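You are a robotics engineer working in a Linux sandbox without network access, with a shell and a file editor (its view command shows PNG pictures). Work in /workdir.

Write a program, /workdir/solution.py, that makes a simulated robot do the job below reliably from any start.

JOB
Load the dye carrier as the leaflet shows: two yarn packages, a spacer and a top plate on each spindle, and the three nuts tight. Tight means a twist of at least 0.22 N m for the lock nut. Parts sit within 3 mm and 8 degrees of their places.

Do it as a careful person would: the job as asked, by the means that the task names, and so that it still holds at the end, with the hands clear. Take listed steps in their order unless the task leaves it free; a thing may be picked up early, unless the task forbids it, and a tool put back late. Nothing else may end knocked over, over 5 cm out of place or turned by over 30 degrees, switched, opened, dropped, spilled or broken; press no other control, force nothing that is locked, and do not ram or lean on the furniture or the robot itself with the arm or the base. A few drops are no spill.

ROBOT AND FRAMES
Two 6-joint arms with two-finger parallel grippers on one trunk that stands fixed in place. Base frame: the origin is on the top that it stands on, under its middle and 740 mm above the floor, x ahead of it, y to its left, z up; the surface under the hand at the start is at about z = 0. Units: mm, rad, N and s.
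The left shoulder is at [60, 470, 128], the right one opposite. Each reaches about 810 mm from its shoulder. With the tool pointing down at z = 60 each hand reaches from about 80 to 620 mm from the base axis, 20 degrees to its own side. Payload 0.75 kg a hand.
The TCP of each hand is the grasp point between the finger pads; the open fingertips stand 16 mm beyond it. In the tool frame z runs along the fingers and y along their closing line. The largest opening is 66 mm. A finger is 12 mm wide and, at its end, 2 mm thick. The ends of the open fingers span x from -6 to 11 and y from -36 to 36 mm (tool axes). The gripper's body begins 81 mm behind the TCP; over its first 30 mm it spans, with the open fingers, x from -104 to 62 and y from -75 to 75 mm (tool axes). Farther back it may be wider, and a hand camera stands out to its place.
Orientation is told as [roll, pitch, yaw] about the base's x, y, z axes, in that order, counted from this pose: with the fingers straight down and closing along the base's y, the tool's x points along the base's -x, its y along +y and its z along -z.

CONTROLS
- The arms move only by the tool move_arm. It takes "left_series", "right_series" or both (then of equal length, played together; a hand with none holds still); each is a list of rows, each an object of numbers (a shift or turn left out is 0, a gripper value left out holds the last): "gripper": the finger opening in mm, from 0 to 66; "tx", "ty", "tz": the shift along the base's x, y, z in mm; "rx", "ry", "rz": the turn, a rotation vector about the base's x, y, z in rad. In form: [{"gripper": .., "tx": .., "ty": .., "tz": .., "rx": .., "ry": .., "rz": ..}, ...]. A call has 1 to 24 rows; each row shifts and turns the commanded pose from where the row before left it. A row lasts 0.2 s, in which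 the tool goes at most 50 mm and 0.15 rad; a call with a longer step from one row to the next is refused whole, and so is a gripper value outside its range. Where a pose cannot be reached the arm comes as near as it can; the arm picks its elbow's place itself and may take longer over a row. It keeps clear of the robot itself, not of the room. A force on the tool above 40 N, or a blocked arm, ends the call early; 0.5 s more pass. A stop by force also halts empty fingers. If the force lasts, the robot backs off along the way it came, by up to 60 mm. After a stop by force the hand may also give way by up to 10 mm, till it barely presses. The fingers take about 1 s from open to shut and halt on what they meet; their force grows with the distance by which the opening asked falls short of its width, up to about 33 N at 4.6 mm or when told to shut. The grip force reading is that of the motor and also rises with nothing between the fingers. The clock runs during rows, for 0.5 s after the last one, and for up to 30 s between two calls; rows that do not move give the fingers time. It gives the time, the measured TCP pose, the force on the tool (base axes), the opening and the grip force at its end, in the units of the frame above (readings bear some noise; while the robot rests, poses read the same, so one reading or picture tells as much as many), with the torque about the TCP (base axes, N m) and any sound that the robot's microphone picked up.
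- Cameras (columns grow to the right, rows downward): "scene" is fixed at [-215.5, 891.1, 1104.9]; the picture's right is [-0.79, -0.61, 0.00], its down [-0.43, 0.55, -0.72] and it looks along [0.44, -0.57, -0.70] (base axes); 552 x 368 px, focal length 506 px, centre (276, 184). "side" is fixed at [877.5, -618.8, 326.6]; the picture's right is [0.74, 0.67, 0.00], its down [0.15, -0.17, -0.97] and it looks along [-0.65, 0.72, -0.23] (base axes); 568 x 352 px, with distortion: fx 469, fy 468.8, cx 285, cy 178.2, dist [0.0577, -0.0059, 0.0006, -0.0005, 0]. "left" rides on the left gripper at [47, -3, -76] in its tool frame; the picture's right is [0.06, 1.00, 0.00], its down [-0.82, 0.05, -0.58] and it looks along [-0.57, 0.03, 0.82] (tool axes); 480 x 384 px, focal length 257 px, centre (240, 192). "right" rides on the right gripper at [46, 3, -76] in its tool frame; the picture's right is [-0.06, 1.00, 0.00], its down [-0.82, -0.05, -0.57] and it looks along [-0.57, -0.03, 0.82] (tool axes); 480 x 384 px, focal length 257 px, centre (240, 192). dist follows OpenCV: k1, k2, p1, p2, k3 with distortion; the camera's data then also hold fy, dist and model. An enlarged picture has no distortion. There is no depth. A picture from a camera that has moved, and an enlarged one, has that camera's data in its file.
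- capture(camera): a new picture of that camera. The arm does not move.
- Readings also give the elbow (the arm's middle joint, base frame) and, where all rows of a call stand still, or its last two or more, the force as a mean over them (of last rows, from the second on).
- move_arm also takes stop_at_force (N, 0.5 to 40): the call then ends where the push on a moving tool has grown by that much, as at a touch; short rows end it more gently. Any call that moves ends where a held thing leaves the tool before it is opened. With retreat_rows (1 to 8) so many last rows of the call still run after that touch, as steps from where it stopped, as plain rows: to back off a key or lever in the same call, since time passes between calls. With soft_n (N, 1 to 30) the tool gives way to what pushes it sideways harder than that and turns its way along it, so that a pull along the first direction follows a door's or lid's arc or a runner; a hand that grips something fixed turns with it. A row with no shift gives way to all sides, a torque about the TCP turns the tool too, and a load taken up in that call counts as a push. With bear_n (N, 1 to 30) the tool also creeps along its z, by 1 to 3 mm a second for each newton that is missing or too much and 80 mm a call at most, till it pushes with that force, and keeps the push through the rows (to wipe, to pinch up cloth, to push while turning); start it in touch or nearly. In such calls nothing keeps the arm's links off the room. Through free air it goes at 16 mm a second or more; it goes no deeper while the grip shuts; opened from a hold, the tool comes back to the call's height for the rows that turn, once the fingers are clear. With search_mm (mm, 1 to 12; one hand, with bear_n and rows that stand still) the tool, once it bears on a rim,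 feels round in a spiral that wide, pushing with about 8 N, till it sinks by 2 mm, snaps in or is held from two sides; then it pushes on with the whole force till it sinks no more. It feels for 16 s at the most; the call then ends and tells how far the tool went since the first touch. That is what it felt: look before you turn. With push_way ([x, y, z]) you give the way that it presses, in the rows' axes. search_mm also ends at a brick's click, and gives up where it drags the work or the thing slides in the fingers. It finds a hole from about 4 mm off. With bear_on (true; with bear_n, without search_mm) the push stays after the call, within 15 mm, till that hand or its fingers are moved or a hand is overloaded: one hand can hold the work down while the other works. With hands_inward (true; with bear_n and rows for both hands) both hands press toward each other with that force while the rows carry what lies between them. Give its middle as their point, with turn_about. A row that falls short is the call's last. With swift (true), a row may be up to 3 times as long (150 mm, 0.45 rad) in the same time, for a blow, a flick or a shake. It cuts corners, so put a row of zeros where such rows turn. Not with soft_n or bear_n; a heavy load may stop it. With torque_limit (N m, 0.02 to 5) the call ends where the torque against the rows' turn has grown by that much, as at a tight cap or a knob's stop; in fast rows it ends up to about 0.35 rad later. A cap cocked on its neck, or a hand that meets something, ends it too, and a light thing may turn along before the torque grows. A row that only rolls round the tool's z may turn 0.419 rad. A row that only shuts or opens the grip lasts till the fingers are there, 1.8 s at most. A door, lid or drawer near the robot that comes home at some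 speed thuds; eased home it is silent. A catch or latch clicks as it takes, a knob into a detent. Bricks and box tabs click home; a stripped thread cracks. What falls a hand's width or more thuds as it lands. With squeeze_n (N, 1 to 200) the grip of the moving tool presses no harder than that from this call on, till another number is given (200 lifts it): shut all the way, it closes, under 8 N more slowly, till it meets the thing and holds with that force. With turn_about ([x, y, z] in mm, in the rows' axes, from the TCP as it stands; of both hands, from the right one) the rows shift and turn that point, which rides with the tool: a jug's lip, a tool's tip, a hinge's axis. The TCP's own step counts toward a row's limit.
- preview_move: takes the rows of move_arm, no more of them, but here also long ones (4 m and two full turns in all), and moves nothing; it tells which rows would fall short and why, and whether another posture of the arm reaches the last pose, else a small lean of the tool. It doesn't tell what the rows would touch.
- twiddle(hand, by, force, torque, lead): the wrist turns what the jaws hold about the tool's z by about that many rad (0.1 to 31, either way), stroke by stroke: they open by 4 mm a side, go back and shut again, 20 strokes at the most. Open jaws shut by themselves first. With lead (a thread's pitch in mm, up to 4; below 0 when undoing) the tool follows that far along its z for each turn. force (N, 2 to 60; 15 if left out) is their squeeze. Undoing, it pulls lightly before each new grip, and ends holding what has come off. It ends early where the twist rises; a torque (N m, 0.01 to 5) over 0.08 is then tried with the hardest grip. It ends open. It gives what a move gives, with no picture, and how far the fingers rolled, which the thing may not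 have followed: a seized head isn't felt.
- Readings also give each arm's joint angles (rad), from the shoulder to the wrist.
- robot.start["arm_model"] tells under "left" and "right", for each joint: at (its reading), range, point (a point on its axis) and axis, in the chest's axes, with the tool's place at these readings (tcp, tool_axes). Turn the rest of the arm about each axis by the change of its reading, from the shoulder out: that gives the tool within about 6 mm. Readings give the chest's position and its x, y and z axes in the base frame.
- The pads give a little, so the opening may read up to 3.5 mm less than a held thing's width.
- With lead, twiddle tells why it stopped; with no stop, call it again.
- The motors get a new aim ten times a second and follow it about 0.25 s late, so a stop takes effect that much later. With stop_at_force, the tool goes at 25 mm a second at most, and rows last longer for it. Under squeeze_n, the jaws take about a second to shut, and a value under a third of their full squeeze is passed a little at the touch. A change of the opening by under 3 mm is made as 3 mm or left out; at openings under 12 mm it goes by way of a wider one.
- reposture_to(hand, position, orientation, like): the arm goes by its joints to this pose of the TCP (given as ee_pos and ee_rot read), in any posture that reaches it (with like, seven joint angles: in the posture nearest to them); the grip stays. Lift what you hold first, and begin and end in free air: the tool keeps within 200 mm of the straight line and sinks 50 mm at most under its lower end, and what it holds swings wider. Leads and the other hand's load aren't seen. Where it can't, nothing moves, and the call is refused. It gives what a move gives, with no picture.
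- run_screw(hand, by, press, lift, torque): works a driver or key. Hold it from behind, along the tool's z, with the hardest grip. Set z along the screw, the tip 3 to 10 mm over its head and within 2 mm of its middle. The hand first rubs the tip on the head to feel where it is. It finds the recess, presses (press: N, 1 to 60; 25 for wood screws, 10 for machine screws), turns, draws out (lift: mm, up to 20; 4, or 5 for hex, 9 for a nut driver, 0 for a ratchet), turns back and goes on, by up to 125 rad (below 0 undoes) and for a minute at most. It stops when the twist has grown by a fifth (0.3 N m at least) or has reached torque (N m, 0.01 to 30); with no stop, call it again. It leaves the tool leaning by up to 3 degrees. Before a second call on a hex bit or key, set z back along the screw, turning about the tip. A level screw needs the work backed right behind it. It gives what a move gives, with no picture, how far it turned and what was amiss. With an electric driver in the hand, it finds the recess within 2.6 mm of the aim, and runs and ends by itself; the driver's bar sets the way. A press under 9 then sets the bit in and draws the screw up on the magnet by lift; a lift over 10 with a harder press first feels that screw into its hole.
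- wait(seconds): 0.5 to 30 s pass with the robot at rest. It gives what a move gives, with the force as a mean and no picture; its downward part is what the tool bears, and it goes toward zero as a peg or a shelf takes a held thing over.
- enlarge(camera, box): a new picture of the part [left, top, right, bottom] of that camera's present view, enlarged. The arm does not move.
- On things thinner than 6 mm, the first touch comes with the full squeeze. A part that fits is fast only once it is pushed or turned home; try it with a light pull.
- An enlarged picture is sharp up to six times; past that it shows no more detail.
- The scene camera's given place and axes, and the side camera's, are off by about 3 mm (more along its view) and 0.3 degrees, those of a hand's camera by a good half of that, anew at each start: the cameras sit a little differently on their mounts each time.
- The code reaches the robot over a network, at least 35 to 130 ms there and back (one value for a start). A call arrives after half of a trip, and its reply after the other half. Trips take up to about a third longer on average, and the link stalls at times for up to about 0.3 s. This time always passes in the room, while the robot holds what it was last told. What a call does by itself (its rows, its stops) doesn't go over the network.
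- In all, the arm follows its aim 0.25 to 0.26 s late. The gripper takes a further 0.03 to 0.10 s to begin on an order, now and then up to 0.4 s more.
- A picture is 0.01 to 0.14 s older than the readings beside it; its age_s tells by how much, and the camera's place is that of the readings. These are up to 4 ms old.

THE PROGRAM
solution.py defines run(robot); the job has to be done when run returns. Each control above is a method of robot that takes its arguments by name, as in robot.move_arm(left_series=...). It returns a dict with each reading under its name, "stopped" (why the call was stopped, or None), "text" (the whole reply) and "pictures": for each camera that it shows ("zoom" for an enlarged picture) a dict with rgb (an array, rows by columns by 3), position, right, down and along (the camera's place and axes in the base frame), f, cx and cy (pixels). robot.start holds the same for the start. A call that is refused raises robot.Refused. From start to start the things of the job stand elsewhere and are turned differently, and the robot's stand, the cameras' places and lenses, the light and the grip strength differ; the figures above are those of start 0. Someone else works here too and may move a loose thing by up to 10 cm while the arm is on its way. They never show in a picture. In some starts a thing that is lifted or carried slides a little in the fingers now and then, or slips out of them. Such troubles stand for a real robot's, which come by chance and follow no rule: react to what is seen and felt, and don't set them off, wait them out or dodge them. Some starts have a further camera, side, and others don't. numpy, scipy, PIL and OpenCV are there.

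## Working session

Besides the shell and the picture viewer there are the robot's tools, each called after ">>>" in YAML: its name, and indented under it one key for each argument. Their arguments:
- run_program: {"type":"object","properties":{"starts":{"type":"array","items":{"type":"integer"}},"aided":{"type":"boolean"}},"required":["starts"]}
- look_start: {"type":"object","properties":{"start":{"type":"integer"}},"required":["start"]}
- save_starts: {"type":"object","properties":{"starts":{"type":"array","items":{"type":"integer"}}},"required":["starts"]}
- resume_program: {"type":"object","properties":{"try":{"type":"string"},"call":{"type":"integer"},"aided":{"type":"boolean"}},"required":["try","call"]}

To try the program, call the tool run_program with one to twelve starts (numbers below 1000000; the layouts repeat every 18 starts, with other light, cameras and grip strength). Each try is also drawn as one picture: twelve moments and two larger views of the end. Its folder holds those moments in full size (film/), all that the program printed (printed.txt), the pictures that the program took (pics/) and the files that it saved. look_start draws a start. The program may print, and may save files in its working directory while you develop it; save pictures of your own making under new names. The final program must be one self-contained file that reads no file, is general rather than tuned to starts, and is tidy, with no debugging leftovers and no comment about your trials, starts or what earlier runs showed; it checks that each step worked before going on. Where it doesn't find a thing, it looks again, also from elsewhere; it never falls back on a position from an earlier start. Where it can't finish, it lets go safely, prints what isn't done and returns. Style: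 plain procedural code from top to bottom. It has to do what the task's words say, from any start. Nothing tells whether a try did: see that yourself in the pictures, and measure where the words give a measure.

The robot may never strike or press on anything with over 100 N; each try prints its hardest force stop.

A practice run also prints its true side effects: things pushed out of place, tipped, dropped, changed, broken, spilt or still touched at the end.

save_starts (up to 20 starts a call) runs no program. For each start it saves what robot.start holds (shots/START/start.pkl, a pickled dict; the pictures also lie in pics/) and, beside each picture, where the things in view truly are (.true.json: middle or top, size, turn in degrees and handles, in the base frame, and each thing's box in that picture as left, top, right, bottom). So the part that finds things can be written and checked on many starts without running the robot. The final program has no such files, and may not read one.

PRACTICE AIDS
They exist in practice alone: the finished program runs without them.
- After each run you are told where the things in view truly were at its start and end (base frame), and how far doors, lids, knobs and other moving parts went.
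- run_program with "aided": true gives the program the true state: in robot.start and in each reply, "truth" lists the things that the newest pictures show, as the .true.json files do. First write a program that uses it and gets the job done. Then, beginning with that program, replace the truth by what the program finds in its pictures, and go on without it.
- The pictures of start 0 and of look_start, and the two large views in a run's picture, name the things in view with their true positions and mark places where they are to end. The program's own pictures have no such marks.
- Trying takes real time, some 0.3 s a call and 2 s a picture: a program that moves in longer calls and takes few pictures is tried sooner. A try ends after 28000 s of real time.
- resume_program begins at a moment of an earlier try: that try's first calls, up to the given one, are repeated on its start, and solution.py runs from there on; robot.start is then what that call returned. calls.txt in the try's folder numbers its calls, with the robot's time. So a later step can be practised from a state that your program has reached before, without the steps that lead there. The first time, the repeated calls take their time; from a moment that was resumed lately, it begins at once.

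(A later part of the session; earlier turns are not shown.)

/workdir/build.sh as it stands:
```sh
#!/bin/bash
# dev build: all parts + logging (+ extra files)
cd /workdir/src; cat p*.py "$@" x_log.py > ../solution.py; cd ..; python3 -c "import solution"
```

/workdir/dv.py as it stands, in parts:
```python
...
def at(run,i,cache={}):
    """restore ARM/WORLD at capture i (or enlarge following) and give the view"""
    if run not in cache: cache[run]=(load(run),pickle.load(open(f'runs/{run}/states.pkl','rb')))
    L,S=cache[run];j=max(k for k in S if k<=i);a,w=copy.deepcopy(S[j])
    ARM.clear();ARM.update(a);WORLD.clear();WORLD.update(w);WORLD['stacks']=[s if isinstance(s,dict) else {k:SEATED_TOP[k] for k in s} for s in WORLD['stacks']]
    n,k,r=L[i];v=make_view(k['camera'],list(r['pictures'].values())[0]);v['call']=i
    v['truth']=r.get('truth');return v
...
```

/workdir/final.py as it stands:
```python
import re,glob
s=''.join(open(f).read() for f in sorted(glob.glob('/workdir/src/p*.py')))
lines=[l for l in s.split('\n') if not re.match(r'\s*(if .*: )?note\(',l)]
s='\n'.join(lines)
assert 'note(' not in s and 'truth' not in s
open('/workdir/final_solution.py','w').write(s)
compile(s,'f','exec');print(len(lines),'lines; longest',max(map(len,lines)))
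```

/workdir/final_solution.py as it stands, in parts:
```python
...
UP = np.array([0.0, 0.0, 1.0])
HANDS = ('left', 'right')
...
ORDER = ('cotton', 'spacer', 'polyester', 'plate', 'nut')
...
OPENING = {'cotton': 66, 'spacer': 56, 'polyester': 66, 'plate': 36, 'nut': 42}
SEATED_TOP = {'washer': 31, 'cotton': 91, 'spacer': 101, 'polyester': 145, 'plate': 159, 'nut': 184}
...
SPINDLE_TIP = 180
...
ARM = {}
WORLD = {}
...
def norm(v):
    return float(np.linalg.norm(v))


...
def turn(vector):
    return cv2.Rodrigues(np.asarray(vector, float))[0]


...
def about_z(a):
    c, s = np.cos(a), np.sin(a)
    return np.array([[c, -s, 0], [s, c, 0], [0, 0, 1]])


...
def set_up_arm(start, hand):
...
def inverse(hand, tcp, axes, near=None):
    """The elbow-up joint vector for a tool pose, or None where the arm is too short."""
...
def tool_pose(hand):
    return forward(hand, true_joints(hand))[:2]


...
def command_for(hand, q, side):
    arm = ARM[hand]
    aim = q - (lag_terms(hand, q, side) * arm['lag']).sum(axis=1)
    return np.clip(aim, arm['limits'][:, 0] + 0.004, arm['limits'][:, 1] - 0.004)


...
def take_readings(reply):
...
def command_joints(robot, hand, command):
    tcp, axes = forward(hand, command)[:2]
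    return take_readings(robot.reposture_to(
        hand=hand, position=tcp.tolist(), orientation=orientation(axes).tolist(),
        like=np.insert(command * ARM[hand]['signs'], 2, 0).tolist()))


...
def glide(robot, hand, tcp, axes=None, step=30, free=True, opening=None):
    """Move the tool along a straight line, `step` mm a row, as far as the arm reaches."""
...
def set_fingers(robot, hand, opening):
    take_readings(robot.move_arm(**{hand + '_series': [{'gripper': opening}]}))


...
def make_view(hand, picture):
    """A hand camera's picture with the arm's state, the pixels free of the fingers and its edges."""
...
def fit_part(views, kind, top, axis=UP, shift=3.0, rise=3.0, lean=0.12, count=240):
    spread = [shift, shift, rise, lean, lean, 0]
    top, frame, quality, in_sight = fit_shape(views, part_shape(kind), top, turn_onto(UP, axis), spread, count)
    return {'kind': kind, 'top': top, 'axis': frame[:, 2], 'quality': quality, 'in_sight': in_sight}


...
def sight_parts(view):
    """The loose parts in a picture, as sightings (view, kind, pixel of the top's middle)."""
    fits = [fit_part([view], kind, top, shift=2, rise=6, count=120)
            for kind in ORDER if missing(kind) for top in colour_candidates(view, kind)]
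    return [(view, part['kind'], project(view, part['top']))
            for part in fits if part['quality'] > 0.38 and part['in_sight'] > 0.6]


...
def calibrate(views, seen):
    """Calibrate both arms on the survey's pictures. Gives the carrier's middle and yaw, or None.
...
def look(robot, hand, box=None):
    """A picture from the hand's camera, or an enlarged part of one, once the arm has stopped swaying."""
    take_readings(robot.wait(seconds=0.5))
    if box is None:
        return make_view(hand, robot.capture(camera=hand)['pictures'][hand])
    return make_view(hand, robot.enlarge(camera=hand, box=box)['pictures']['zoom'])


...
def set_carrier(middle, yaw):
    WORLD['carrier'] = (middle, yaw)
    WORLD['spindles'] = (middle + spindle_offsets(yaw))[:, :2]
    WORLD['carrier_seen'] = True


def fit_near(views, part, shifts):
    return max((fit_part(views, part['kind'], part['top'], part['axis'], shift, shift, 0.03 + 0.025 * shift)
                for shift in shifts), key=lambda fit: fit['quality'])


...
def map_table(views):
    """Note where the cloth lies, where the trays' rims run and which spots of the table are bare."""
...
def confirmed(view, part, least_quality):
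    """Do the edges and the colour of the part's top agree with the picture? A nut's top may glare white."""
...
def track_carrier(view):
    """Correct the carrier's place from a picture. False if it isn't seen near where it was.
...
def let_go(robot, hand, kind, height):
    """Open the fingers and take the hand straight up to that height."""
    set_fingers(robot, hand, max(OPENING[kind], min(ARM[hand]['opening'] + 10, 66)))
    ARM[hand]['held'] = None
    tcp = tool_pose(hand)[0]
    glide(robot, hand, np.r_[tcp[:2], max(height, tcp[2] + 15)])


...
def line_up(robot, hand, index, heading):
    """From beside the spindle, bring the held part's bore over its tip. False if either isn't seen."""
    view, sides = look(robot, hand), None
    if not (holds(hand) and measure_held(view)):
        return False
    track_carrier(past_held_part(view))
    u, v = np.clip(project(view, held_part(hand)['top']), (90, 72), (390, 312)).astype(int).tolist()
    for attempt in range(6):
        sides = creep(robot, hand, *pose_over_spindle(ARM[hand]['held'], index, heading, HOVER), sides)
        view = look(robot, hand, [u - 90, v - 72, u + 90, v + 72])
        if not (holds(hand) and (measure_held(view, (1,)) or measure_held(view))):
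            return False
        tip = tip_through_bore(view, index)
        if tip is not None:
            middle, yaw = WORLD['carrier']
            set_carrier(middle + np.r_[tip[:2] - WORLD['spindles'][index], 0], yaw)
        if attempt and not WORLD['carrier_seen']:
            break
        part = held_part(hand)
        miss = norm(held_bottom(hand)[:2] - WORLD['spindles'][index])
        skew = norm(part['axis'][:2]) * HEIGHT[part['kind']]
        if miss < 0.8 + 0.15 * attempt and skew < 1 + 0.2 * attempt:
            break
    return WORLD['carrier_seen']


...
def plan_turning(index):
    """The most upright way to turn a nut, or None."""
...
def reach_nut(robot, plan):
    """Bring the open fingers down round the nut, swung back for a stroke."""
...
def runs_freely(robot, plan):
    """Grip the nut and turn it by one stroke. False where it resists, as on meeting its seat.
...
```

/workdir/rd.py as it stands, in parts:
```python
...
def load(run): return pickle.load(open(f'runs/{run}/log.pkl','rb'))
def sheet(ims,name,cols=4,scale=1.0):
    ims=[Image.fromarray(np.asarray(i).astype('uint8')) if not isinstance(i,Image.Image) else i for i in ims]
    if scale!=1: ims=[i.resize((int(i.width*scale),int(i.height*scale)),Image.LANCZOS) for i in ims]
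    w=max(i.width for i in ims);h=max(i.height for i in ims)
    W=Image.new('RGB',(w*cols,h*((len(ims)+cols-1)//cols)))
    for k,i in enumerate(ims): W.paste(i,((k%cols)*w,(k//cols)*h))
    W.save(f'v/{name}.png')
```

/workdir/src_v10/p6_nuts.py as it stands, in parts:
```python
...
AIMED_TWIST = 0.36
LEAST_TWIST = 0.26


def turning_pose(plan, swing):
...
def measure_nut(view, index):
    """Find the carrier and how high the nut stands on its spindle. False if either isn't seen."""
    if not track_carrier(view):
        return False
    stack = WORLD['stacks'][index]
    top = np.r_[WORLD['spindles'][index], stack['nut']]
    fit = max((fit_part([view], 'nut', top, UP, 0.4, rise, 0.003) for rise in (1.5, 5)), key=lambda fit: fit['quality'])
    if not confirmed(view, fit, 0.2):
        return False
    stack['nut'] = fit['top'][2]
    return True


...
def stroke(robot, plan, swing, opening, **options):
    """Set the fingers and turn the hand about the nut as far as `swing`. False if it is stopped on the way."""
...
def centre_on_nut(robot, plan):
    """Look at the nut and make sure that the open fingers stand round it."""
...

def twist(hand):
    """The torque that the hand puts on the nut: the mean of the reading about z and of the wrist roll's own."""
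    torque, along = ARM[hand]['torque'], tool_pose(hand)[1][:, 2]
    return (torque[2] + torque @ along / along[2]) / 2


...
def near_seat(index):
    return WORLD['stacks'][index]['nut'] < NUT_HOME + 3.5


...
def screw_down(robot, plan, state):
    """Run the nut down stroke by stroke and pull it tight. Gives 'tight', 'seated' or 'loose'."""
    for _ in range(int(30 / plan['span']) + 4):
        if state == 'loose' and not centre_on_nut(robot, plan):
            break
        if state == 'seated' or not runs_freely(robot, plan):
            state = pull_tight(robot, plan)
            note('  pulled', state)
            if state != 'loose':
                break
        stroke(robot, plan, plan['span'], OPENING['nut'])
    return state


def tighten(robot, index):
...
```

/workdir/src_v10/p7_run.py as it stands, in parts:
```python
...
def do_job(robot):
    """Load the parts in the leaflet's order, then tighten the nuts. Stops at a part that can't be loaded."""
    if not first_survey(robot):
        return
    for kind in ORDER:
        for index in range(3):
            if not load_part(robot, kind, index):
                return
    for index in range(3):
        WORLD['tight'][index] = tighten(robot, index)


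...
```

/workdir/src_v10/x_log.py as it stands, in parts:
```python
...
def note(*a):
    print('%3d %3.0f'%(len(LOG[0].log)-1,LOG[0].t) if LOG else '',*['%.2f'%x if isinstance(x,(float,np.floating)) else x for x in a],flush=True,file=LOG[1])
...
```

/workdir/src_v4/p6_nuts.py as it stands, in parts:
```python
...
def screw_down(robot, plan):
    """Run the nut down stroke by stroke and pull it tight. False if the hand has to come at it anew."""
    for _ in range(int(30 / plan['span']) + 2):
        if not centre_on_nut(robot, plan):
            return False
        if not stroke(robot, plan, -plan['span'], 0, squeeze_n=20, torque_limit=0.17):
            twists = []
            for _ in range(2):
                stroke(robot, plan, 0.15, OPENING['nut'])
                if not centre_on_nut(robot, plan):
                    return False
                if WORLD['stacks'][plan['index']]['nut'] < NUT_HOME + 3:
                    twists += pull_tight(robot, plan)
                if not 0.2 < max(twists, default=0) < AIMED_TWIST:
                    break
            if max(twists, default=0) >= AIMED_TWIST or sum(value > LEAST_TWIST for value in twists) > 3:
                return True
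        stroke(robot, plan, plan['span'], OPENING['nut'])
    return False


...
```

```bash
cd /workdir; export PYTHONPATH=$PYTHONPATH:/workdir OMP_NUM_THREADS=1; cat mkresume.py src/x_log.py src/x_tight.py; cat > t_cock.py <<'E'
from dv import *
import json
from PIL import Image
st=pickle.load(open('shots/120013/start.pkl','rb'))
run='runs/036_start120013'
F={int(f.split('/')[-1].split('_')[0]):f for f in glob.glob(run+'/pics/*.png') if '000_' not in f}
for h in HANDS: set_up_arm(st,h)
WORLD.update(stacks=[{}, {}, {}], loose=[], clutter=[], bare=[], rims=np.zeros((0, 4)), spindles=None,carrier_seen=False, surveys=0, twists=[0, 0, 0], tight=[False, False, False])
M={h:make_view(h,st['pictures'][h])['mount'] for h in HANDS}
def view(n,opening=66):
    f=F[n];h='left' if 'left' in f else 'right';j=json.load(open(f[:-3]+'json'));j['rgb']=np.array(Image.open(f).convert('RGB'))
    j['position']=np.array(j['position'])
    ax=Rotation.from_matrix(np.c_[j['right'],j['down'],j['along']]).as_matrix()@M[h][1].T
    q=inverse(h,j['position']-ax@M[h][0],ax);a=ARM[h]
    a['slack']=np.clip(a['slack']+(q[0]-a['joints'][0])/max(a['backlash'],1e-3),-1,1);a['joints']=q;a['opening']=opening
    return make_view(h,j)
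import os
if not os.path.exists('v/cal120013.pkl'):
    views=[view(n) for n in sorted(F)[:14]];seen=[sight_parts(v) for v in views]
    c=calibrate(views,seen);print(c);set_carrier(*c);map_table(views)
    pickle.dump((ARM,WORLD),open('v/cal120013.pkl','wb'))
a,w=pickle.load(open('v/cal120013.pkl','rb'));ARM.update(a);WORLD.update(w)
print([np.degrees(a['offsets']) for a in ARM.values()],WORLD['carrier'],WORLD['spindles'])
WORLD['stacks']=[{k:SEATED_TOP[k] for k in ORDER} for _ in range(3)]
if __name__=='__main__':
  ims=[]
  for n,o in ((576,66),(579,66),(582,66),(587,42),(591,52),(636,66),(639,66),(682,66),(685,66)):
    v=view(n,o);ok=track_carrier(v);i=int(np.argmax(WORLD['spindles'][:,0]));top=np.r_[WORLD['spindles'][i],184]
    up=max((fit_part([v],'nut',top,UP,.4,r,.003) for r in (1.5,5)),key=lambda f:f['quality'])
    le=fit_near([v],{'kind':'nut','top':top,'axis':UP},(1.5,4,7))
    print(n,ok,i,WORLD['spindles'][i],'up',up['top']-top,round(up['quality'],2),confirmed(v,up,.2),'lean',le['top']-top,le['axis'],round(le['quality'],2),confirmed(v,le,.2))
  pickle.dump((ARM,WORLD),open('v/state120013.pkl','wb'))
E
timeout 200 python3 t_cock.py; sed -n 530,548p runs/036_start120013/calls.txt | tr '\n' ';'
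```

```text
"""usage: mkresume.py run call  -> src/x_state.py with ARM/WORLD as at that capture (several pairs allowed; picked by the robot's time)"""
import sys,pickle,base64,zlib
out={}
for run,call in zip(sys.argv[1::2],sys.argv[2::2]):
    S=pickle.load(open(f'runs/{run}/states.pkl','rb'));L=pickle.load(open(f'runs/{run}/log.pkl','rb'))
    call=int(call);a,w=S[call]
    t=[r.get('t') for n,k,r in L[:call+1] if r.get('t') is not None][-1]
    out[(run,call)]=(t,a,w)
    print(run,call,t,w['stacks'])
open('src/x_state.py','w').write('STATES=%r\n'%base64.b64encode(zlib.compress(pickle.dumps(out))).decode()+'''
def restore(robot):
    import pickle,base64,zlib
    S=pickle.loads(zlib.decompress(base64.b64decode(STATES)))
    r=robot.wait(seconds=0.5)
    key=min(S,key=lambda k:sum(np.abs(np.array(r[h+'_joint angles'])[MOVING_JOINTS]*S[k][1][h]['signs']-S[k][1][h]['joints']).sum() for h in HANDS))
    t,a,w=S[key];ARM.update(a);WORLD.update(w);take_readings(r);print('restored',key)
    WORLD['stacks']=[s if isinstance(s,dict) else {k:SEATED_TOP[k] for k in s} for s in WORLD['stacks']]
    return key
''')


import time, pickle, copy, traceback
np.set_printoptions(suppress=True,linewidth=250,precision=2)
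class Log:
    def __init__(s,robot):
        s.r=robot; s.log=[('start',{},robot.start)]; s.start=robot.start; s.Refused=robot.Refused; s.t=0; s.states={}
    def __getattr__(s,n):
        def f(**k):
            r=getattr(s.r,n)(**k); s.log.append((n,k,r)); s.t=r.get('t') or s.t
            for h in ARM:
                if h+'_ft_force' in r: ARM[h]['force']=np.array(r[h+'_ft_force'])
            if n=='capture': s.states[len(s.log)-1]=copy.deepcopy((ARM,WORLD))
            return r
        return f
    def save(s):
        pickle.dump(s.log,open('log.pkl','wb'));pickle.dump(s.states,open('states.pkl','wb'))
LOG=[]
def note(*a):
    print('%3d %3.0f'%(len(LOG[0].log)-1,LOG[0].t) if LOG else '',*['%.2f'%x if isinstance(x,(float,np.floating)) else x for x in a],flush=True,file=LOG[1])
def truth(robot):
    for n,k,r in robot.log[::-1]:
        if 'truth' in r: return [(t['name'][:4],t['centre'],t['yaw']) for t in r['truth'] if 'carrier' in t['name'] or ('nut' in t['name'] and t['centre'][2]>100)]
real_run=run
def run(robot):
    robot=Log(robot);LOG[:]=[robot,open('notes.txt','w')]
    try: real_run(robot)
    except Exception: traceback.print_exc(file=__import__('sys').stdout)
    finally: robot.save();print('cpu',round(time.process_time()))

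def run(robot):
    restore(robot)
    index=[bool(s) for s in WORLD['stacks']].index(True)
    WORLD['stacks'][index]['nut']=184
    print(tighten(robot,index))
    print('.\n'*40)
(array([353.49, -51.53,   0.  ]), np.float64(0.39625339423044015))
[array([ 0.11,  0.01, -0.16, -2.14, -1.28,  2.16]), array([-0.28,  0.17, -0.01, -1.25,  1.23, -2.27])] (array([353.49, -51.53,   0.  ]), np.float64(0.39625339423044015)) [[ 406.99  -29.15]
 [ 307.35  -16.39]
 [ 346.12 -109.06]]
576 True 0 [407.23 -28.68] up [ 0.4   0.17 -0.8 ] 0.5 True lean [ 0.42  0.41 -1.14] [0.01 0.01 1.  ] 0.51 True
579 True 0 [407.46 -29.16] up [ 0.18  0.07 -0.41] 0.47 True lean [ 0.1   0.37 -0.93] [ 0.01 -0.03  1.  ] 0.48 True
582 True 0 [407.36 -28.68] up [ 0.23 -0.01 -0.39] 0.46 True lean [ 0.23  0.11 -0.6 ] [ 0.01 -0.03  1.  ] 0.48 True
587 True 0 [407.41 -29.12] up [-1.17 -0.4   6.32] 0.19 False lean [-3.    1.26  4.62] [-0.27  0.14  0.95] 0.44 True
591 True 0 [407.08 -29.15] up [-0.35  0.02  3.38] 0.18 False lean [-2.83  1.79  3.75] [-0.28  0.12  0.95] 0.47 True
636 True 0 [406.97 -28.62] up [-0.55 -0.23  3.88] 0.23 True lean [-2.92  2.93  2.69] [-0.25  0.15  0.96] 0.5 True
639 True 0 [407.41 -29.18] up [-0.37 -0.09  4.37] 0.17 False lean [-3.29  2.3   3.67] [-0.27  0.13  0.95] 0.46 True
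682 True 0 [406.74 -28.63] up [-0.72 -0.22  4.  ] 0.24 True lean [-3.16  2.47  2.94] [-0.28  0.13  0.95] 0.51 True
685 True 0 [407.32 -28.98] up [-0.84  0.03  4.52] 0.18 False lean [-3.13  1.99  3.83] [-0.26  0.13  0.96] 0.5 True
530 742.4 s wait;531 742.5 s capture;532 746.6 s move_arm;533 747.7 s wait;534 747.7 s capture;535 755.8 s move_arm;536 760.7 s move_arm;537 761.8 s wait;538 761.9 s capture;539 765.4 s move_arm;540 766.7 s move_arm;541 767.8 s wait;542 767.9 s capture;543 771.6 s move_arm;544 776.1 s move_arm;545 777.1 s wait;546 777.2 s capture;547 778.7 s reposture_to;548 779.8 s wait;
```

```bash
cd /workdir; export PYTHONPATH=$PYTHONPATH:/workdir OMP_NUM_THREADS=1; python3 - <<'E'
p='src/p6_nuts.py';s=open(p).read()
def sub(s,a,b):
    assert s.count(a)==1,a
    return s.replace(a,b)
s=sub(s,"LEAST_TWIST = 0.26\n","LEAST_TWIST = 0.26\nCOCKED_LEAN = 0.12\n")
s=sub(s,'''    """Find the carrier and how high the nut stands on its spindle. False if either isn't seen."""''','''    """Find the carrier, and how high and how square the nut stands on its spindle. False if either isn't seen."""''')
s=sub(s,'''    if not confirmed(view, fit, 0.2):
        return False
    stack['nut'] = fit['top'][2]
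    return True
''','''    if fit['quality'] < 0.36 and not near_seat(index):
        leaning = fit_near([view], {'kind': 'nut', 'top': top, 'axis': UP}, (1.5, 4, 7))
        if leaning['quality'] > fit['quality'] + 0.1 and norm(leaning['axis'][:2]) > COCKED_LEAN:
            fit = leaning
    if not confirmed(view, fit, 0.2):
        return False
    stack['nut'], WORLD['nut_axis'] = fit['top'][2], fit['axis']
    return True
''')
s=sub(s,'''def twist(hand):''','''def square_up(robot, plan):
    """Squeeze a cocked nut across its lean, so that it drops onto the thread. False if it is lost from sight."""
    swings = np.linspace(plan['span'], -plan['span'], 49)
    for _ in range(3):
        if norm(WORLD['nut_axis'][:2]) < COCKED_LEAN:
            break
        closing = tool_pose(plan['hand'])[1][:, 1]
        across = max(swings, key=lambda swing: abs(WORLD['nut_axis'] @ about_z(swing - plan['swing']) @ closing))
        note('  SQUARE', WORLD['nut_axis'], across, plan['swing'])
        stroke(robot, plan, across, OPENING['nut'])
        set_fingers(robot, plan['hand'], 0)
        stroke(robot, plan, plan['span'], OPENING['nut'])
        if not centre_on_nut(robot, plan):
            return False
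    return True


def twist(hand):''')
s=sub(s,"if state == 'loose' and not centre_on_nut(robot, plan):","if state == 'loose' and not (centre_on_nut(robot, plan) and square_up(robot, plan)):")
open(p,'w').write(s)
p='src/p7_run.py';s=open(p).read()
s=sub(s,'''    for index in range(3):
        WORLD['tight'][index] = tighten(robot, index)''','''    for _ in range(2):
        for index in range(3):
            WORLD['tight'][index] = WORLD['tight'][index] or tighten(robot, index)''')
s=sub(s,"carrier_seen=False, surveys=0, twists","carrier_seen=False, surveys=0, nut_axis=UP, twists")
open(p,'w').write(s)
E
cat > t_cock2.py <<'E'
from t_cock import *
import base64,zlib
for n,o in ((576,66),(579,66),(582,66),(587,42),(591,52),(636,66),(639,66),(729,66),(732,66),(862,66),(865,66),(910,66),(913,66)):
    n=min(k for k in F if k>=n);v=view(n,o);ok=measure_nut(v,0);print(n,ok,WORLD['stacks'][0]['nut'],WORLD.get('nut_axis'))
    if n==591: blob=base64.b64encode(zlib.compress(pickle.dumps((ARM,WORLD)))).decode()
open('src/x_cock.py','w').write('BLOB=%r\n'%blob+'''
def run(robot):
    import pickle,base64,zlib
    a,w=pickle.loads(zlib.decompress(base64.b64decode(BLOB)));ARM.update(a);WORLD.update(w)
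    WORLD['stacks'][0]['nut']=184
    take_readings(robot.wait(seconds=0.5))
    for h in HANDS:
        ARM[h]['command']=command_for(h,ARM[h]['joints'],np.zeros(6));command_joints(robot,h,ARM[h]['command'])
    print(tighten(robot,0),WORLD['twists'])
''')
E
timeout 100 python3 t_cock2.py && ./build.sh x_cock.py
```

```text
[array([ 0.11,  0.01, -0.16, -2.14, -1.28,  2.16]), array([-0.28,  0.17, -0.01, -1.25,  1.23, -2.27])] (array([353.49, -51.53,   0.  ]), np.float64(0.39625339423044015)) [[ 406.99  -29.15]
 [ 307.35  -16.39]
 [ 346.12 -109.06]]
576 True 183.20131049283356 [0. 0. 1.]
579 True 183.42043106305894 [ 0. -0.  1.]
582 True 183.58872096351593 [ 0. -0.  1.]
587 True 188.5857359968757 [-0.26  0.14  0.95]
591 True 187.6659508484277 [-0.27  0.12  0.95]
636 True 186.85571723527121 [-0.25  0.15  0.96]
639 True 187.7112469039163 [-0.27  0.13  0.95]
729 True 186.90746230991087 [-0.27  0.14  0.95]
732 True 188.09282219055083 [-0.27  0.13  0.95]
862 False 188.09282219055083 [-0.27  0.13  0.95]
868 True 187.03712278480376 [-0.25  0.14  0.96]
914 True 187.4500913979851 [-0.27  0.15  0.95]
914 True 187.4681807602175 [-0.27  0.15  0.95]
```

>>> resume_program:
  try: "036_start120013"
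  call: 546

```text
start 120013: the program ran to its end; ended at 1122 s after 127 calls; force stops 0; side effects: none; picture: runs/038_start120013/film.png
truly, at the start (base frame, mm): dye carrier middle [353.0, -46.0, 90.0], turned 173.0 degrees; cotton package middle [445.0, 283.0, 35.0], turned -90.0 degrees; spacer middle [385.0, -230.0, 10.0], turned -90.0 degrees; polyester package middle [208.0, 264.0, 22.0], turned 82.0 degrees; top plate middle [467.0, -230.0, 12.0], turned -90.0 degrees; cotton package middle [347.0, 225.0, 35.0], turned -139.0 degrees; spacer middle [385.0, -310.0, 10.0], turned -90.0 degrees; polyester package middle [445.0, 200.0, 27.0], turned -90.0 degrees; top plate middle [467.0, -310.0, 12.0], turned -90.0 degrees; cotton package middle [445.0, 117.0, 35.0], turned -90.0 degrees; spacer middle [385.0, -390.0, 10.0], turned -90.0 degrees; polyester package middle [281.0, 121.0, 28.0], turned 79.0 degrees; top plate middle [467.0, -390.0, 12.0], turned -90.0 degrees; lock nut middle [321.0, -201.0, 13.0], turned -33.0 degrees; lock nut middle [304.0, -275.0, 13.0], turned 152.0 degrees; lock nut middle [192.0, -370.0, 8.0], turned 105.0 degrees
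truly, at the end (base frame, mm): dye carrier middle [360.0, -55.0, 90.0], turned 165.0 degrees; cotton package middle [319.0, -13.0, 62.0], turned -161.0 degrees; spacer middle [417.0, -40.0, 97.0], turned -99.0 degrees; polyester package middle [319.0, -13.0, 124.0], turned -72.0 degrees; top plate middle [416.0, -40.0, 153.0], turned -53.0 degrees; cotton package middle [345.0, -111.0, 62.0], turned 82.0 degrees; spacer middle [319.0, -13.0, 97.0], turned -28.0 degrees; polyester package middle [416.0, -40.0, 124.0], turned -148.0 degrees; top plate middle [319.0, -13.0, 153.0], turned -26.0 degrees; cotton package middle [417.0, -40.0, 62.0], turned -121.0 degrees; spacer middle [345.0, -110.0, 97.0], turned 52.0 degrees; polyester package middle [345.0, -110.0, 124.0], turned 170.0 degrees; top plate middle [344.0, -111.0, 153.0], turned 33.0 degrees; lock nut middle [348.0, -110.0, 182.0], turned -89.0 degrees; lock nut middle [416.0, -40.0, 167.0], turned -56.0 degrees; lock nut middle [319.0, -13.0, 176.0], turned -52.0 degrees
True [np.float64(0.3609848015950725), 0, 0]
cpu 69
```

```bash
cd /workdir; export PYTHONPATH=$PYTHONPATH:/workdir OMP_NUM_THREADS=1; python3 final.py; cp final_solution.py solution.py; cp final_solution.py solution_v11.py; python3 -c "import solution"; cut -c1-170 runs/038_start120013/notes.txt | grep -v "carrier\|offset" | head -50; grep -c SQUARE runs/038_start120013/notes.txt; grep "twists\|pulled\|STOP" runs/038_start120013/notes.txt | cut -c1-170; diff solution_v10.py solution_v11.py
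```

```text
1869 lines; longest 120
  3 780 TIGHTEN {'hand': 'right', 'index': 0, 'tilt': np.float64(0.13962634015954636), 'heading': np.float64(0.8726646259971648), 'span': np.float64(1.171692993382469)}
  7 786   fit nut [407.84 -29.06 182.87] [0. 0. 1.] 0.52 1.00
 10 789   fit nut [408.31 -29.46 183.01] [ 0. -0.  1.] 0.49 1.00
 13 797   fit nut [407.92 -29.42 183.2 ] [ 0. -0.  1.] 0.44 1.00
 14 810   stroke -1.17 [ 0.21  0.42 -8.01] 0.03 [3.5 0.3 0.3] 26.40
 15 815   stroke 1.17 [-2.4  -0.93 -1.2 ] 0.00 [2.2 2.2 2.5] 41.50
 17 816   fit nut [409.06 -31.31 182.39] [ 0. -0.  1.] 0.46 1.00
 18 828   stroke -1.17 [-1.4  -0.8  -2.43] 0.05 [5.4 7.4 6.2] 28.60
 19 834   stroke 1.17 [-2.18 -0.01  1.22] 0.00 [-1.6 -2.2  0. ] 41.50
 21 835   fit nut [409.22 -31.25 181.87] [ 0. -0.  1.] 0.48 1.00
 22 847   stroke -1.17 [-1.88 -0.45 -0.3 ] 0.09 [-3.3 -7.1 -4.5] 28.60
 23 852   stroke 1.17 [1.54 0.25 2.82] -0.04 [-1.2 -2.1 -0.2] 41.50
 25 854   fit nut [409.08 -31.41 181.4 ] [0. 0. 1.] 0.49 1.00
 26 863   stroke -1.17 [ 0.19 -0.82  1.68] 0.09 [-1.  -5.2  0.4] 28.60
 27 868   stroke 1.17 [ 0.28 -1.29  3.3 ] 0.06 [1.8 1.4 2.7] 41.50
 29 869   fit nut [409.69 -31.89 180.75] [-0. -0.  1.] 0.50 1.00
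 30 878   stroke -1.17 [1.56 0.03 2.45] 0.07 [2.5 2.9 1.8] 28.60
 31 884   stroke 1.17 [0.15 0.28 1.93] 0.03 [2.8 2.5 3.4] 41.50
 33 885   fit nut [410.28 -33.11 180.09] [-0. -0.  1.] 0.47 1.00
 34 895   stroke -1.17 [1.03 0.31 1.28] 0.05 [-3.1 -7.5 -0.4] 28.60
 35 901   stroke 1.17 [0.02 1.04 3.32] -0.03 [-1.3 -1.6  0.2] 41.50
 37 902   fit nut [411.31 -35.14 179.51] [-0. -0.  1.] 0.49 1.00
 38 911   stroke -1.17 [3.02 0.97 0.88] 0.06 [ 3.8  2.4 -0.4] 28.60
 39 917   stroke 1.18 [ 0.77 -0.59  1.72] -0.04 [-4.6 -3.4 -2. ] 41.50
 41 918   fit nut [412.98 -38.19 179.13] [-0. -0.  1.] 0.47 1.00
 46 931   stroke -1.17 [-1.04 -0.03 -6.05] 0.09 [-0.3 -4.   0.4] 26.60
 47 936   stroke 1.17 [-1.65 -1.34 -1.98] 0.04 [2.  1.8 2.1] 41.80
 49 938   fit nut [413.73 -39.32 178.61] [-0. -0.  1.] 0.44 1.00
 50 948   stroke -1.17 [-0.41 -0.47 -2.34] 0.10 [-0.3 -2.5 -0.4] 28.60
 51 953   stroke 1.17 [-1.68 -0.33 -0.91] -0.02 [-0.9 -1.2  0.9] 41.50
 53 954   fit nut [414.06 -40.1  178.21] [ 0. -0.  1.] 0.43 1.00
 54 966   stroke -1.17 [-1.84 -0.6  -3.33] 0.05 [ 0.4 -2.  -0.1] 28.60
 55 971   stroke 1.17 [-1.21 -0.96 -0.55] 0.00 [1.  2.2 2.8] 41.50
 57 972   fit nut [414.48 -40.52 177.53] [-0.  0.  1.] 0.44 1.00
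 58 984   stroke -1.17 [-0.77  0.1  -2.47] 0.06 [-0.1 -2.9  0.8] 28.60
 59 990   stroke 1.18 [-1.33 -2.11 -2.13] -0.06 [-4.5 -3.3 -1.6] 41.50
 61 991   fit nut [414.8  -41.74 177.02] [ 0. -0.  1.] 0.42 1.00
 62 999 STOP right stopped in row 12 (right hand): the torque grew by the amount asked; the commanded pose is now the measured one []
 63 1000   stroke 0.16 [-0.11  1.26 -5.08] 0.05 [-2.8 -4.3 -5.8] 26.90
 64 1002   stroke 0.41 [ 0.23 -2.37  3.54] -0.04 [6.  8.1 2.3] 41.80
 66 1003   fit nut [416.38 -43.56 176.56] [0. 0. 1.] 0.49 0.99
 77 1016   twists [0.06 0.09 0.05 0.02 0.05 0.03 0.04 0.07] [ 5.7  6.1 -0.1] 28.60 [ 0.9  -0.14  0.72]
 77 1016   pulled loose
 78 1018   stroke 1.17 [-0.46 -2.16 -1.7 ] -0.05 [1.  0.6 2.2] 41.50
 80 1020   fit nut [415.93 -43.31 176.52] [ 0. -0.  1.] 0.41 1.00
 81 1033   stroke -1.17 [-0.9   0.58 -8.58] 0.11 [ 3.2  1.3 -0.4] 26.20
 82 1039   stroke 1.17 [-2.06 -1.88 -5.53] -0.01 [-4.6 -3.5 -1.4] 42.20
 84 1040   fit nut [416.53 -45.06 176.12] [ 0. -0.  1.] 0.39 1.00
 87 1053   stroke -1.17 [ 0.03 -0.12 -0.58] 0.05 [-2.6 -3.7  2. ] 28.60
 88 1059   stroke 1.17 [-1.4   0.07 -3.16] -0.04 [-0.4  0.4  1.8] 41.50
0
 62 999 STOP right stopped in row 12 (right hand): the torque grew by the amount asked; the commanded pose is now the measured one []
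 77 1016   twists [0.06 0.09 0.05 0.02 0.05 0.03 0.04 0.07] [ 5.7  6.1 -0.1] 28.60 [ 0.9  -0.14  0.72]
 77 1016   pulled loose
 95 1088 STOP right stopped in row 14 (right hand): the torque grew by the amount asked; the commanded pose is now the measured one []
108 1103   twists [0.08 0.1  0.1  0.07 0.14 0.17 0.13 0.15] [0.3 0.7 8.2] 28.60 [ 2.34 -0.31 -0.99]
120 1114   twists [0.15 0.19 0.18 0.19 0.21 0.28 0.31 0.32] [-4.5 -7.3 -0.4] 28.30 [-0.14 -0.74 -4.34]
125 1119   twists [0.36] [ 4.1  3.9 -0.5] 28.60 [-0.83  0.31 -0.99]
125 1119   pulled tight
1589a1590
> COCKED_LEAN = 0.12
1624c1625
<     """Find the carrier and how high the nut stands on its spindle. False if either isn't seen."""
---
>     """Find the carrier, and how high and how square the nut stands on its spindle. False if either isn't seen."""
1629a1631,1634
>     if fit['quality'] < 0.36 and not near_seat(index):
>         leaning = fit_near([view], {'kind': 'nut', 'top': top, 'axis': UP}, (1.5, 4, 7))
>         if leaning['quality'] > fit['quality'] + 0.1 and norm(leaning['axis'][:2]) > COCKED_LEAN:
>             fit = leaning
1632c1637
<     stack['nut'] = fit['top'][2]
---
>     stack['nut'], WORLD['nut_axis'] = fit['top'][2], fit['axis']
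1712a1718,1733
> def square_up(robot, plan):
>     """Squeeze a cocked nut across its lean, so that it drops onto the thread. False if it is lost from sight."""
>     swings = np.linspace(plan['span'], -plan['span'], 49)
>     for _ in range(3):
>         if norm(WORLD['nut_axis'][:2]) < COCKED_LEAN:
>             break
>         closing = tool_pose(plan['hand'])[1][:, 1]
>         across = max(swings, key=lambda swing: abs(WORLD['nut_axis'] @ about_z(swing - plan['swing']) @ closing))
>         stroke(robot, plan, across, OPENING['nut'])
>         set_fingers(robot, plan['hand'], 0)
>         stroke(robot, plan, plan['span'], OPENING['nut'])
>         if not centre_on_nut(robot, plan):
>             return False
>     return True
> 
> 
1784c1805
<         if state == 'loose' and not centre_on_nut(robot, plan):
---
>         if state == 'loose' and not (centre_on_nut(robot, plan) and square_up(robot, plan)):
1819,1820c1840,1842
<     for index in range(3):
<         WORLD['tight'][index] = tighten(robot, index)
---
>     for _ in range(2):
>         for index in range(3):
>             WORLD['tight'][index] = WORLD['tight'][index] or tighten(robot, index)
1835c1857
<                  carrier_seen=False, surveys=0, twists=[0, 0, 0], tight=[False, False, False])
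---
>                  carrier_seen=False, surveys=0, nut_axis=UP, twists=[0, 0, 0], tight=[False, False, False])
```

View /workdir/runs/038_start120013/film.png

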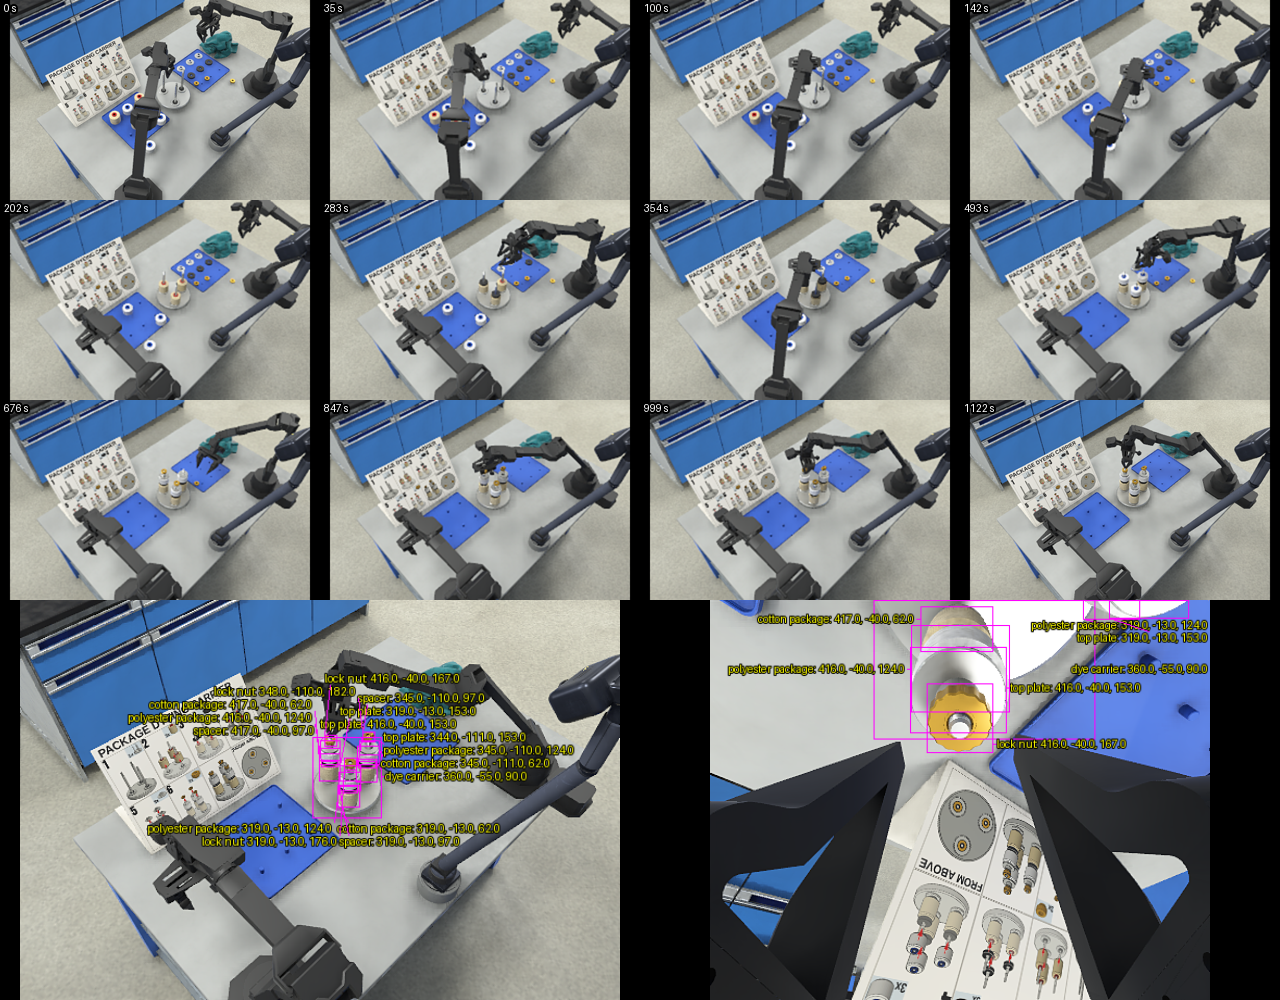

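```bash
cd /workdir; export PYTHONPATH=$PYTHONPATH:/workdir OMP_NUM_THREADS=1; python3 - <<'E'
s=open('src/x_cock.py').read()
s=s.replace("    print(tighten(robot,0),WORLD['twists'])\n",'''    plan=plan_turning(2);h=plan['hand'];note('PLAN',plan)
    print('reach',reach_nut(robot,plan),WORLD['nut_axis'],WORLD['stacks'][2]['nut'])
    if 'swing' not in plan: return
    for lift in (5,7):
        if norm(WORLD['nut_axis'][:2])>COCKED_LEAN: break
        set_fingers(robot,h,0);tcp,axes=tool_pose(h)
        glide(robot,h,tcp+lift*UP,step=5,free=False)
        glide(robot,h,tcp+lift*UP,turn(0.3*axes[:,1])@axes,step=5,free=False)
        set_fingers(robot,h,42);glide(robot,h,tcp,axes,step=5)
        print('staged',measure_nut(look(robot,h),2),WORLD['nut_axis'],WORLD['stacks'][2]['nut'])
    for _ in range(3):
        print('centre',centre_on_nut(robot,plan),WORLD['nut_axis'],WORLD['stacks'][2]['nut'])
        print('square',square_up(robot,plan),WORLD['nut_axis'],WORLD['stacks'][2]['nut'])
        print('free',runs_freely(robot,plan));stroke(robot,plan,plan['span'],OPENING['nut'])
    let_go(robot,h,'nut',SPINDLE_TIP+40)
''')
open('src/x_cock2.py','w').write(s)
E
./build.sh x_cock2.py
```

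```text
(no output)
```

>>> resume_program:
  try: "036_start120013"
  call: 546

```text
start 120013: the program ran to its end; ended at 876 s after 42 calls; force stops 0; side effects: none; picture: runs/039_start120013/film.png
truly, at the start (base frame, mm): dye carrier middle [353.0, -46.0, 90.0], turned 173.0 degrees; cotton package middle [445.0, 283.0, 35.0], turned -90.0 degrees; spacer middle [385.0, -230.0, 10.0], turned -90.0 degrees; polyester package middle [208.0, 264.0, 22.0], turned 82.0 degrees; top plate middle [467.0, -230.0, 12.0], turned -90.0 degrees; cotton package middle [347.0, 225.0, 35.0], turned -139.0 degrees; spacer middle [385.0, -310.0, 10.0], turned -90.0 degrees; polyester package middle [445.0, 200.0, 27.0], turned -90.0 degrees; top plate middle [467.0, -310.0, 12.0], turned -90.0 degrees; cotton package middle [445.0, 117.0, 35.0], turned -90.0 degrees; spacer middle [385.0, -390.0, 10.0], turned -90.0 degrees; polyester package middle [281.0, 121.0, 28.0], turned 79.0 degrees; top plate middle [467.0, -390.0, 12.0], turned -90.0 degrees; lock nut middle [321.0, -201.0, 13.0], turned -33.0 degrees; lock nut middle [304.0, -275.0, 13.0], turned 152.0 degrees; lock nut middle [192.0, -370.0, 8.0], turned 105.0 degrees
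truly, at the end (base frame, mm): dye carrier middle [353.0, -47.0, 90.0], turned 173.0 degrees; cotton package middle [307.0, -11.0, 62.0], turned -153.0 degrees; spacer middle [407.0, -24.0, 97.0], turned -89.0 degrees; polyester package middle [307.0, -11.0, 124.0], turned -64.0 degrees; top plate middle [407.0, -25.0, 153.0], turned -41.0 degrees; cotton package middle [346.0, -104.0, 62.0], turned 90.0 degrees; spacer middle [307.0, -11.0, 97.0], turned -20.0 degrees; polyester package middle [406.0, -24.0, 124.0], turned -136.0 degrees; top plate middle [307.0, -11.0, 153.0], turned -18.0 degrees; cotton package middle [407.0, -24.0, 62.0], turned -111.0 degrees; spacer middle [346.0, -104.0, 97.0], turned 60.0 degrees; polyester package middle [346.0, -104.0, 124.0], turned 178.0 degrees; top plate middle [346.0, -104.0, 153.0], turned 41.0 degrees; lock nut middle [346.0, -104.0, 172.0], turned -31.0 degrees; lock nut middle [407.0, -24.0, 176.0], turned -159.0 degrees; lock nut middle [307.0, -11.0, 176.0], turned -44.0 degrees
reach True [0.37 0.23 0.9 ] 188.278156538706
centre True [0.51 0.07 0.85] 188.2636068674575
square True [0. 0. 1.] 184.36101070862446
free True
centre True [-0. -0.  1.] 182.88214031969872
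square True [-0. -0.  1.] 182.88214031969872
free True
centre True [-0. -0.  1.] 181.67239478858014
square True [-0. -0.  1.] 181.67239478858014
free True
cpu 28
```

```bash
cd /workdir; cp solution_v11.py solution.py; R=$(ls -d runs/* | tail -1); echo $R; cut -c1-170 $R/notes.txt | grep -v "carrier" | head -60
```

```text
runs/039_start120013
  3 780 PLAN {'hand': 'right', 'index': 2, 'tilt': np.float64(0.0), 'heading': np.float64(0.0), 'span': 2.9}
  7 787   fit nut [ 352.17 -109.23  182.98] [0.2  0.12 0.97] 0.51 1.00
 10 792   fit nut [ 354.09 -108.26  188.28] [0.37 0.23 0.9 ] 0.48 1.00
 13 798   fit nut [ 354.66 -108.79  188.26] [0.51 0.07 0.85] 0.56 1.00
 13 798   offset [-0.58 -1.49  0.44] None
 13 798   SQUARE [0.51 0.07 0.85] -2.30 2.90
 14 805   stroke -2.28 [1.18 0.21 2.56] -0.02 [-1.5 -0.1  0. ] 41.50
 16 810   stroke 2.89 [-0.69 -0.56  2.56] -0.03 [-0.7 -0.8  0.3] 42.20
 18 811   fit nut [ 353.94 -113.46  186.72] [0.27 0.12 0.96] 0.42 0.79
 18 811   offset [-0.92 -1.22  4.11] None
 18 811   SQUARE [0.27 0.12 0.96] 1.09 2.89
 19 819   stroke 1.10 [0.25 0.54 4.1 ] 0.01 [-1.  -0.9 -0.2] 42.20
 21 822   stroke 2.89 [-0.38 -0.36  2.58] 0.01 [2.6 2.4 2.2] 41.80
 23 824   fit nut [ 352.21 -113.71  188.71] [ 0.39 -0.29  0.87] 0.54 1.00
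 23 824   offset [-0.25 -0.61 -0.  ] None
 23 824   SQUARE [ 0.39 -0.29  0.87] 0.00 2.89
 24 830   stroke 0.02 [-0.73 -0.7   2.1 ] 0.01 [-1.2 -0.9 -0.4] 41.80
 26 834   stroke 2.89 [-0.47 -0.64  2.1 ] -0.02 [0.7 0.3 1.2] 41.80
 28 835   fit nut [ 347.42 -109.93  184.36] [0. 0. 1.] 0.48 1.00
 28 835   offset [-0.25  0.08  6.44] None
 30 841   offset [-0.58 -0.7   0.56] None
 31 846   stroke -2.88 [-0.47 -0.12 -0.96] 0.04 [ 0.3  0.  -0.3] 28.60
 32 850   stroke 2.89 [-0.38 -0.74 -1.88] 0.02 [0.5 0.9 0.8] 41.50
 34 851   fit nut [ 347.23 -109.87  182.88] [-0. -0.  1.] 0.50 1.00
 34 851   offset [-0.93 -0.51 -0.41] None
 35 857   stroke -2.88 [ 0.02  0.11 -1.6 ] 0.03 [ 0.7 -0.4  0.4] 28.80
 36 861   stroke 2.89 [-0.32  0.19 -1.6 ] 0.02 [1.3 3.  0.7] 41.80
 38 862   fit nut [ 347.58 -109.81  181.67] [-0. -0.  1.] 0.47 1.00
 38 862   offset [-0.05  0.22 -0.39] None
 39 869   stroke -2.88 [-0.58  0.26 -1.3 ] 0.05 [2.6 3.1 3.7] 28.80
 40 873   stroke 2.89 [ 0.21  0.15 -3.39] -0.02 [-2.1 -3.7 -3.2] 41.80
```

```bash
cd /workdir; export PYTHONPATH=$PYTHONPATH:/workdir OMP_NUM_THREADS=1; python3 - <<'E'
p='src/p6_nuts.py';s=open(p).read()
a="    swings = np.linspace(plan['span'], -plan['span'], 49)\n    for _ in range(3):"
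assert s.count(a)==1
open(p,'w').write(s.replace(a,a.replace('range(3)','range(6)')))
E
python3 final.py; cp final_solution.py solution.py; cp final_solution.py solution_v11.py; rm -rf src_v11; cp -r src src_v11
cat > t_reg.py <<'E'
from dv import *
import re
from collections import Counter
C=Counter();t0=time.time()
for run in [r.split('/')[1] for r in sorted(glob.glob('runs/02[34]_*'))]+['038_start120013']:
    N=open(f'runs/{run}/notes.txt').read().split('\n');idx=None
    for l in N:
        m=re.search(r"TIGHTEN.*'index': (\d)",l)
        if m: idx=int(m.group(1))
        elif idx is not None and 'fit nut' in l and time.time()-t0<150:
            try: v=at(run,int(l.split()[0]))
            except Exception as e: continue
            ok=measure_nut(v,idx);C['seen' if ok else 'unseen']+=1
            if ok and norm(WORLD['nut_axis'][:2])>COCKED_LEAN: C['cocked']+=1;print(run,l[:90],WORLD['nut_axis'])
print(C)
E
(timeout 200 python3 t_reg.py > o1.txt 2>&1 &) ; python3 - <<'E'
import solution as s
calls=[]
s.first_survey=lambda r:True
def load(r,k,i): s.WORLD['stacks'][i][k]=1; return True
s.load_part=load; s.park=lambda r,h:True; s.set_up_arm=lambda a,h:None
s.tighten=lambda r,i:calls.append(i) or (i!=0 or calls.count(0)>1)
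class R: start=None; Refused=RuntimeError
s.run(R());print(calls)
E
python3 - <<'E'
import glob,json
from PIL import Image,ImageDraw
from rd import sheet
ims=[]
for run,ats in (('035_start60008',(241,447,699)),('035_start90009',(216,292)),('036_start100005',(319,507,588)),('036_start110010',(206,531,586))):
    C=[l.split() for l in open(f'runs/{run}/calls.txt')];pc=[int(c[0]) for c in C if c[3] in('capture','enlarge')]
    F=sorted([f for f in glob.glob(f'runs/{run}/pics/*.png') if '/000_' not in f],key=lambda f:int(f.split('/')[-1].split('_')[0]))
    for a in ats:
        k=max(i for i,c in enumerate(pc) if c<=a+1)
        for j in (k-1,k):
            im=Image.open(F[j]).convert('RGB');ImageDraw.Draw(im).text((4,4),f'{run[9:]} {a} call {pc[j]}',fill='red');ims.append(im)
sheet(ims,'pics',cols=6,scale=0.66)
C=[l.split() for l in open('runs/035_start80015/calls.txt')];C=[(int(c[0]),float(c[1]),c[3]) for c in C]
code=''.join({'move_arm':'m','reposture_to':'r','wait':'w','capture':'c','enlarge':'z'}[c[2]] for c in C)
print('80015 short repostures',[(C[i][0],C[i][1],code[i-4:i+4]) for i in range(1,len(C)) if code[i]=='r' and C[i][1]-C[i-1][1]<1.0])
for i in range(0,len(code),100): print(i+1,code[i:i+100])
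E
```

```text
1869 lines; longest 120
The carrier is loaded. The nuts are tight at 0.00, 0.00 and 0.00 N m.
[0, 1, 2, 0]
80015 short repostures [(687, 1142.7, 'mwcmrmwc')]
1 wcwcrrwcrwcrwcrwcrwcrwcrrwcrwcrwcrwcrwcrwcrwcmwcmmmwcrrwcmwzmwzmwcmmmwcrrwcmwcmmmmmwcrwcmwzmwzmwcmmm
101 wcrmmmwcmwcmmmwcrrwcmwzmwzmwcmmmwcmmrwcmwcmmmwcrwcmwzmwzmwcmmmwcmmmrmwcmwcmmmwcrrwcmwzmwzmwzmwcmmmwc
201 rrmwcmwcmmmwcrwcmwzmwzmwzmwcmmmwcrrrwcmwcmmmwcmmwcmwzmwzmwcmmmwcrrwcmwcmmmwcrwcmwzmwzmwcmmmwcrmmmwcm
301 wcmmmwcrrwcmwzmwzmwzmwcmmmwcmmrmwcmwcmmmmmwcrwcmwzmwzmwcmmmwcrrmwcmwcmmmwcrrwcmwzmwzmwcmmmwcrrmwcmwc
401 mmmwcrwcmwzmwzmwcmmmwcrrmwcmwcmmmwcrrwcmwzmwzmwzmwzmwcmmwcrrmwcmwcmmmwcrrwcmwzmwzmwzmwcmmwcrmmmwcmwc
501 mmmmmmmrmwcmwcmmmmmmmrmwcmwcmmmmmmmrmwcmwcmmmwcrwcmwzmwzmwzmwcmmwcrrmwcmwcmwcmmwcmmmmwcmmwcmmwcmmwcm
601 mwcmmwcmmmmwcmmwcmmwcmmwcmmwcmmwcmmwcmmwcmmwcmmwcmmwcmmwcmmwcmmwcmmwcmmwcmmwcmmwcmmwcmrmwcmmmmmmmmmm
701 wcmmmmmmmmmrmwcmwcmwcmmwcmmmmwcmmwcmmwcmmmmwcmmmmmmmmmmmmmmmmmmmmmwcmmmmmmmmmmmmwcmmmmmmmmmmwcmmmmmm
801 mmmmrmwcmwcmwcmmwcmmwcmmmmwcmmwcmmwcmmmmmmmmmmmmmmmmmmmmmwcmmmmmmmmmmmmmwcmmmmmmmmmmr
```

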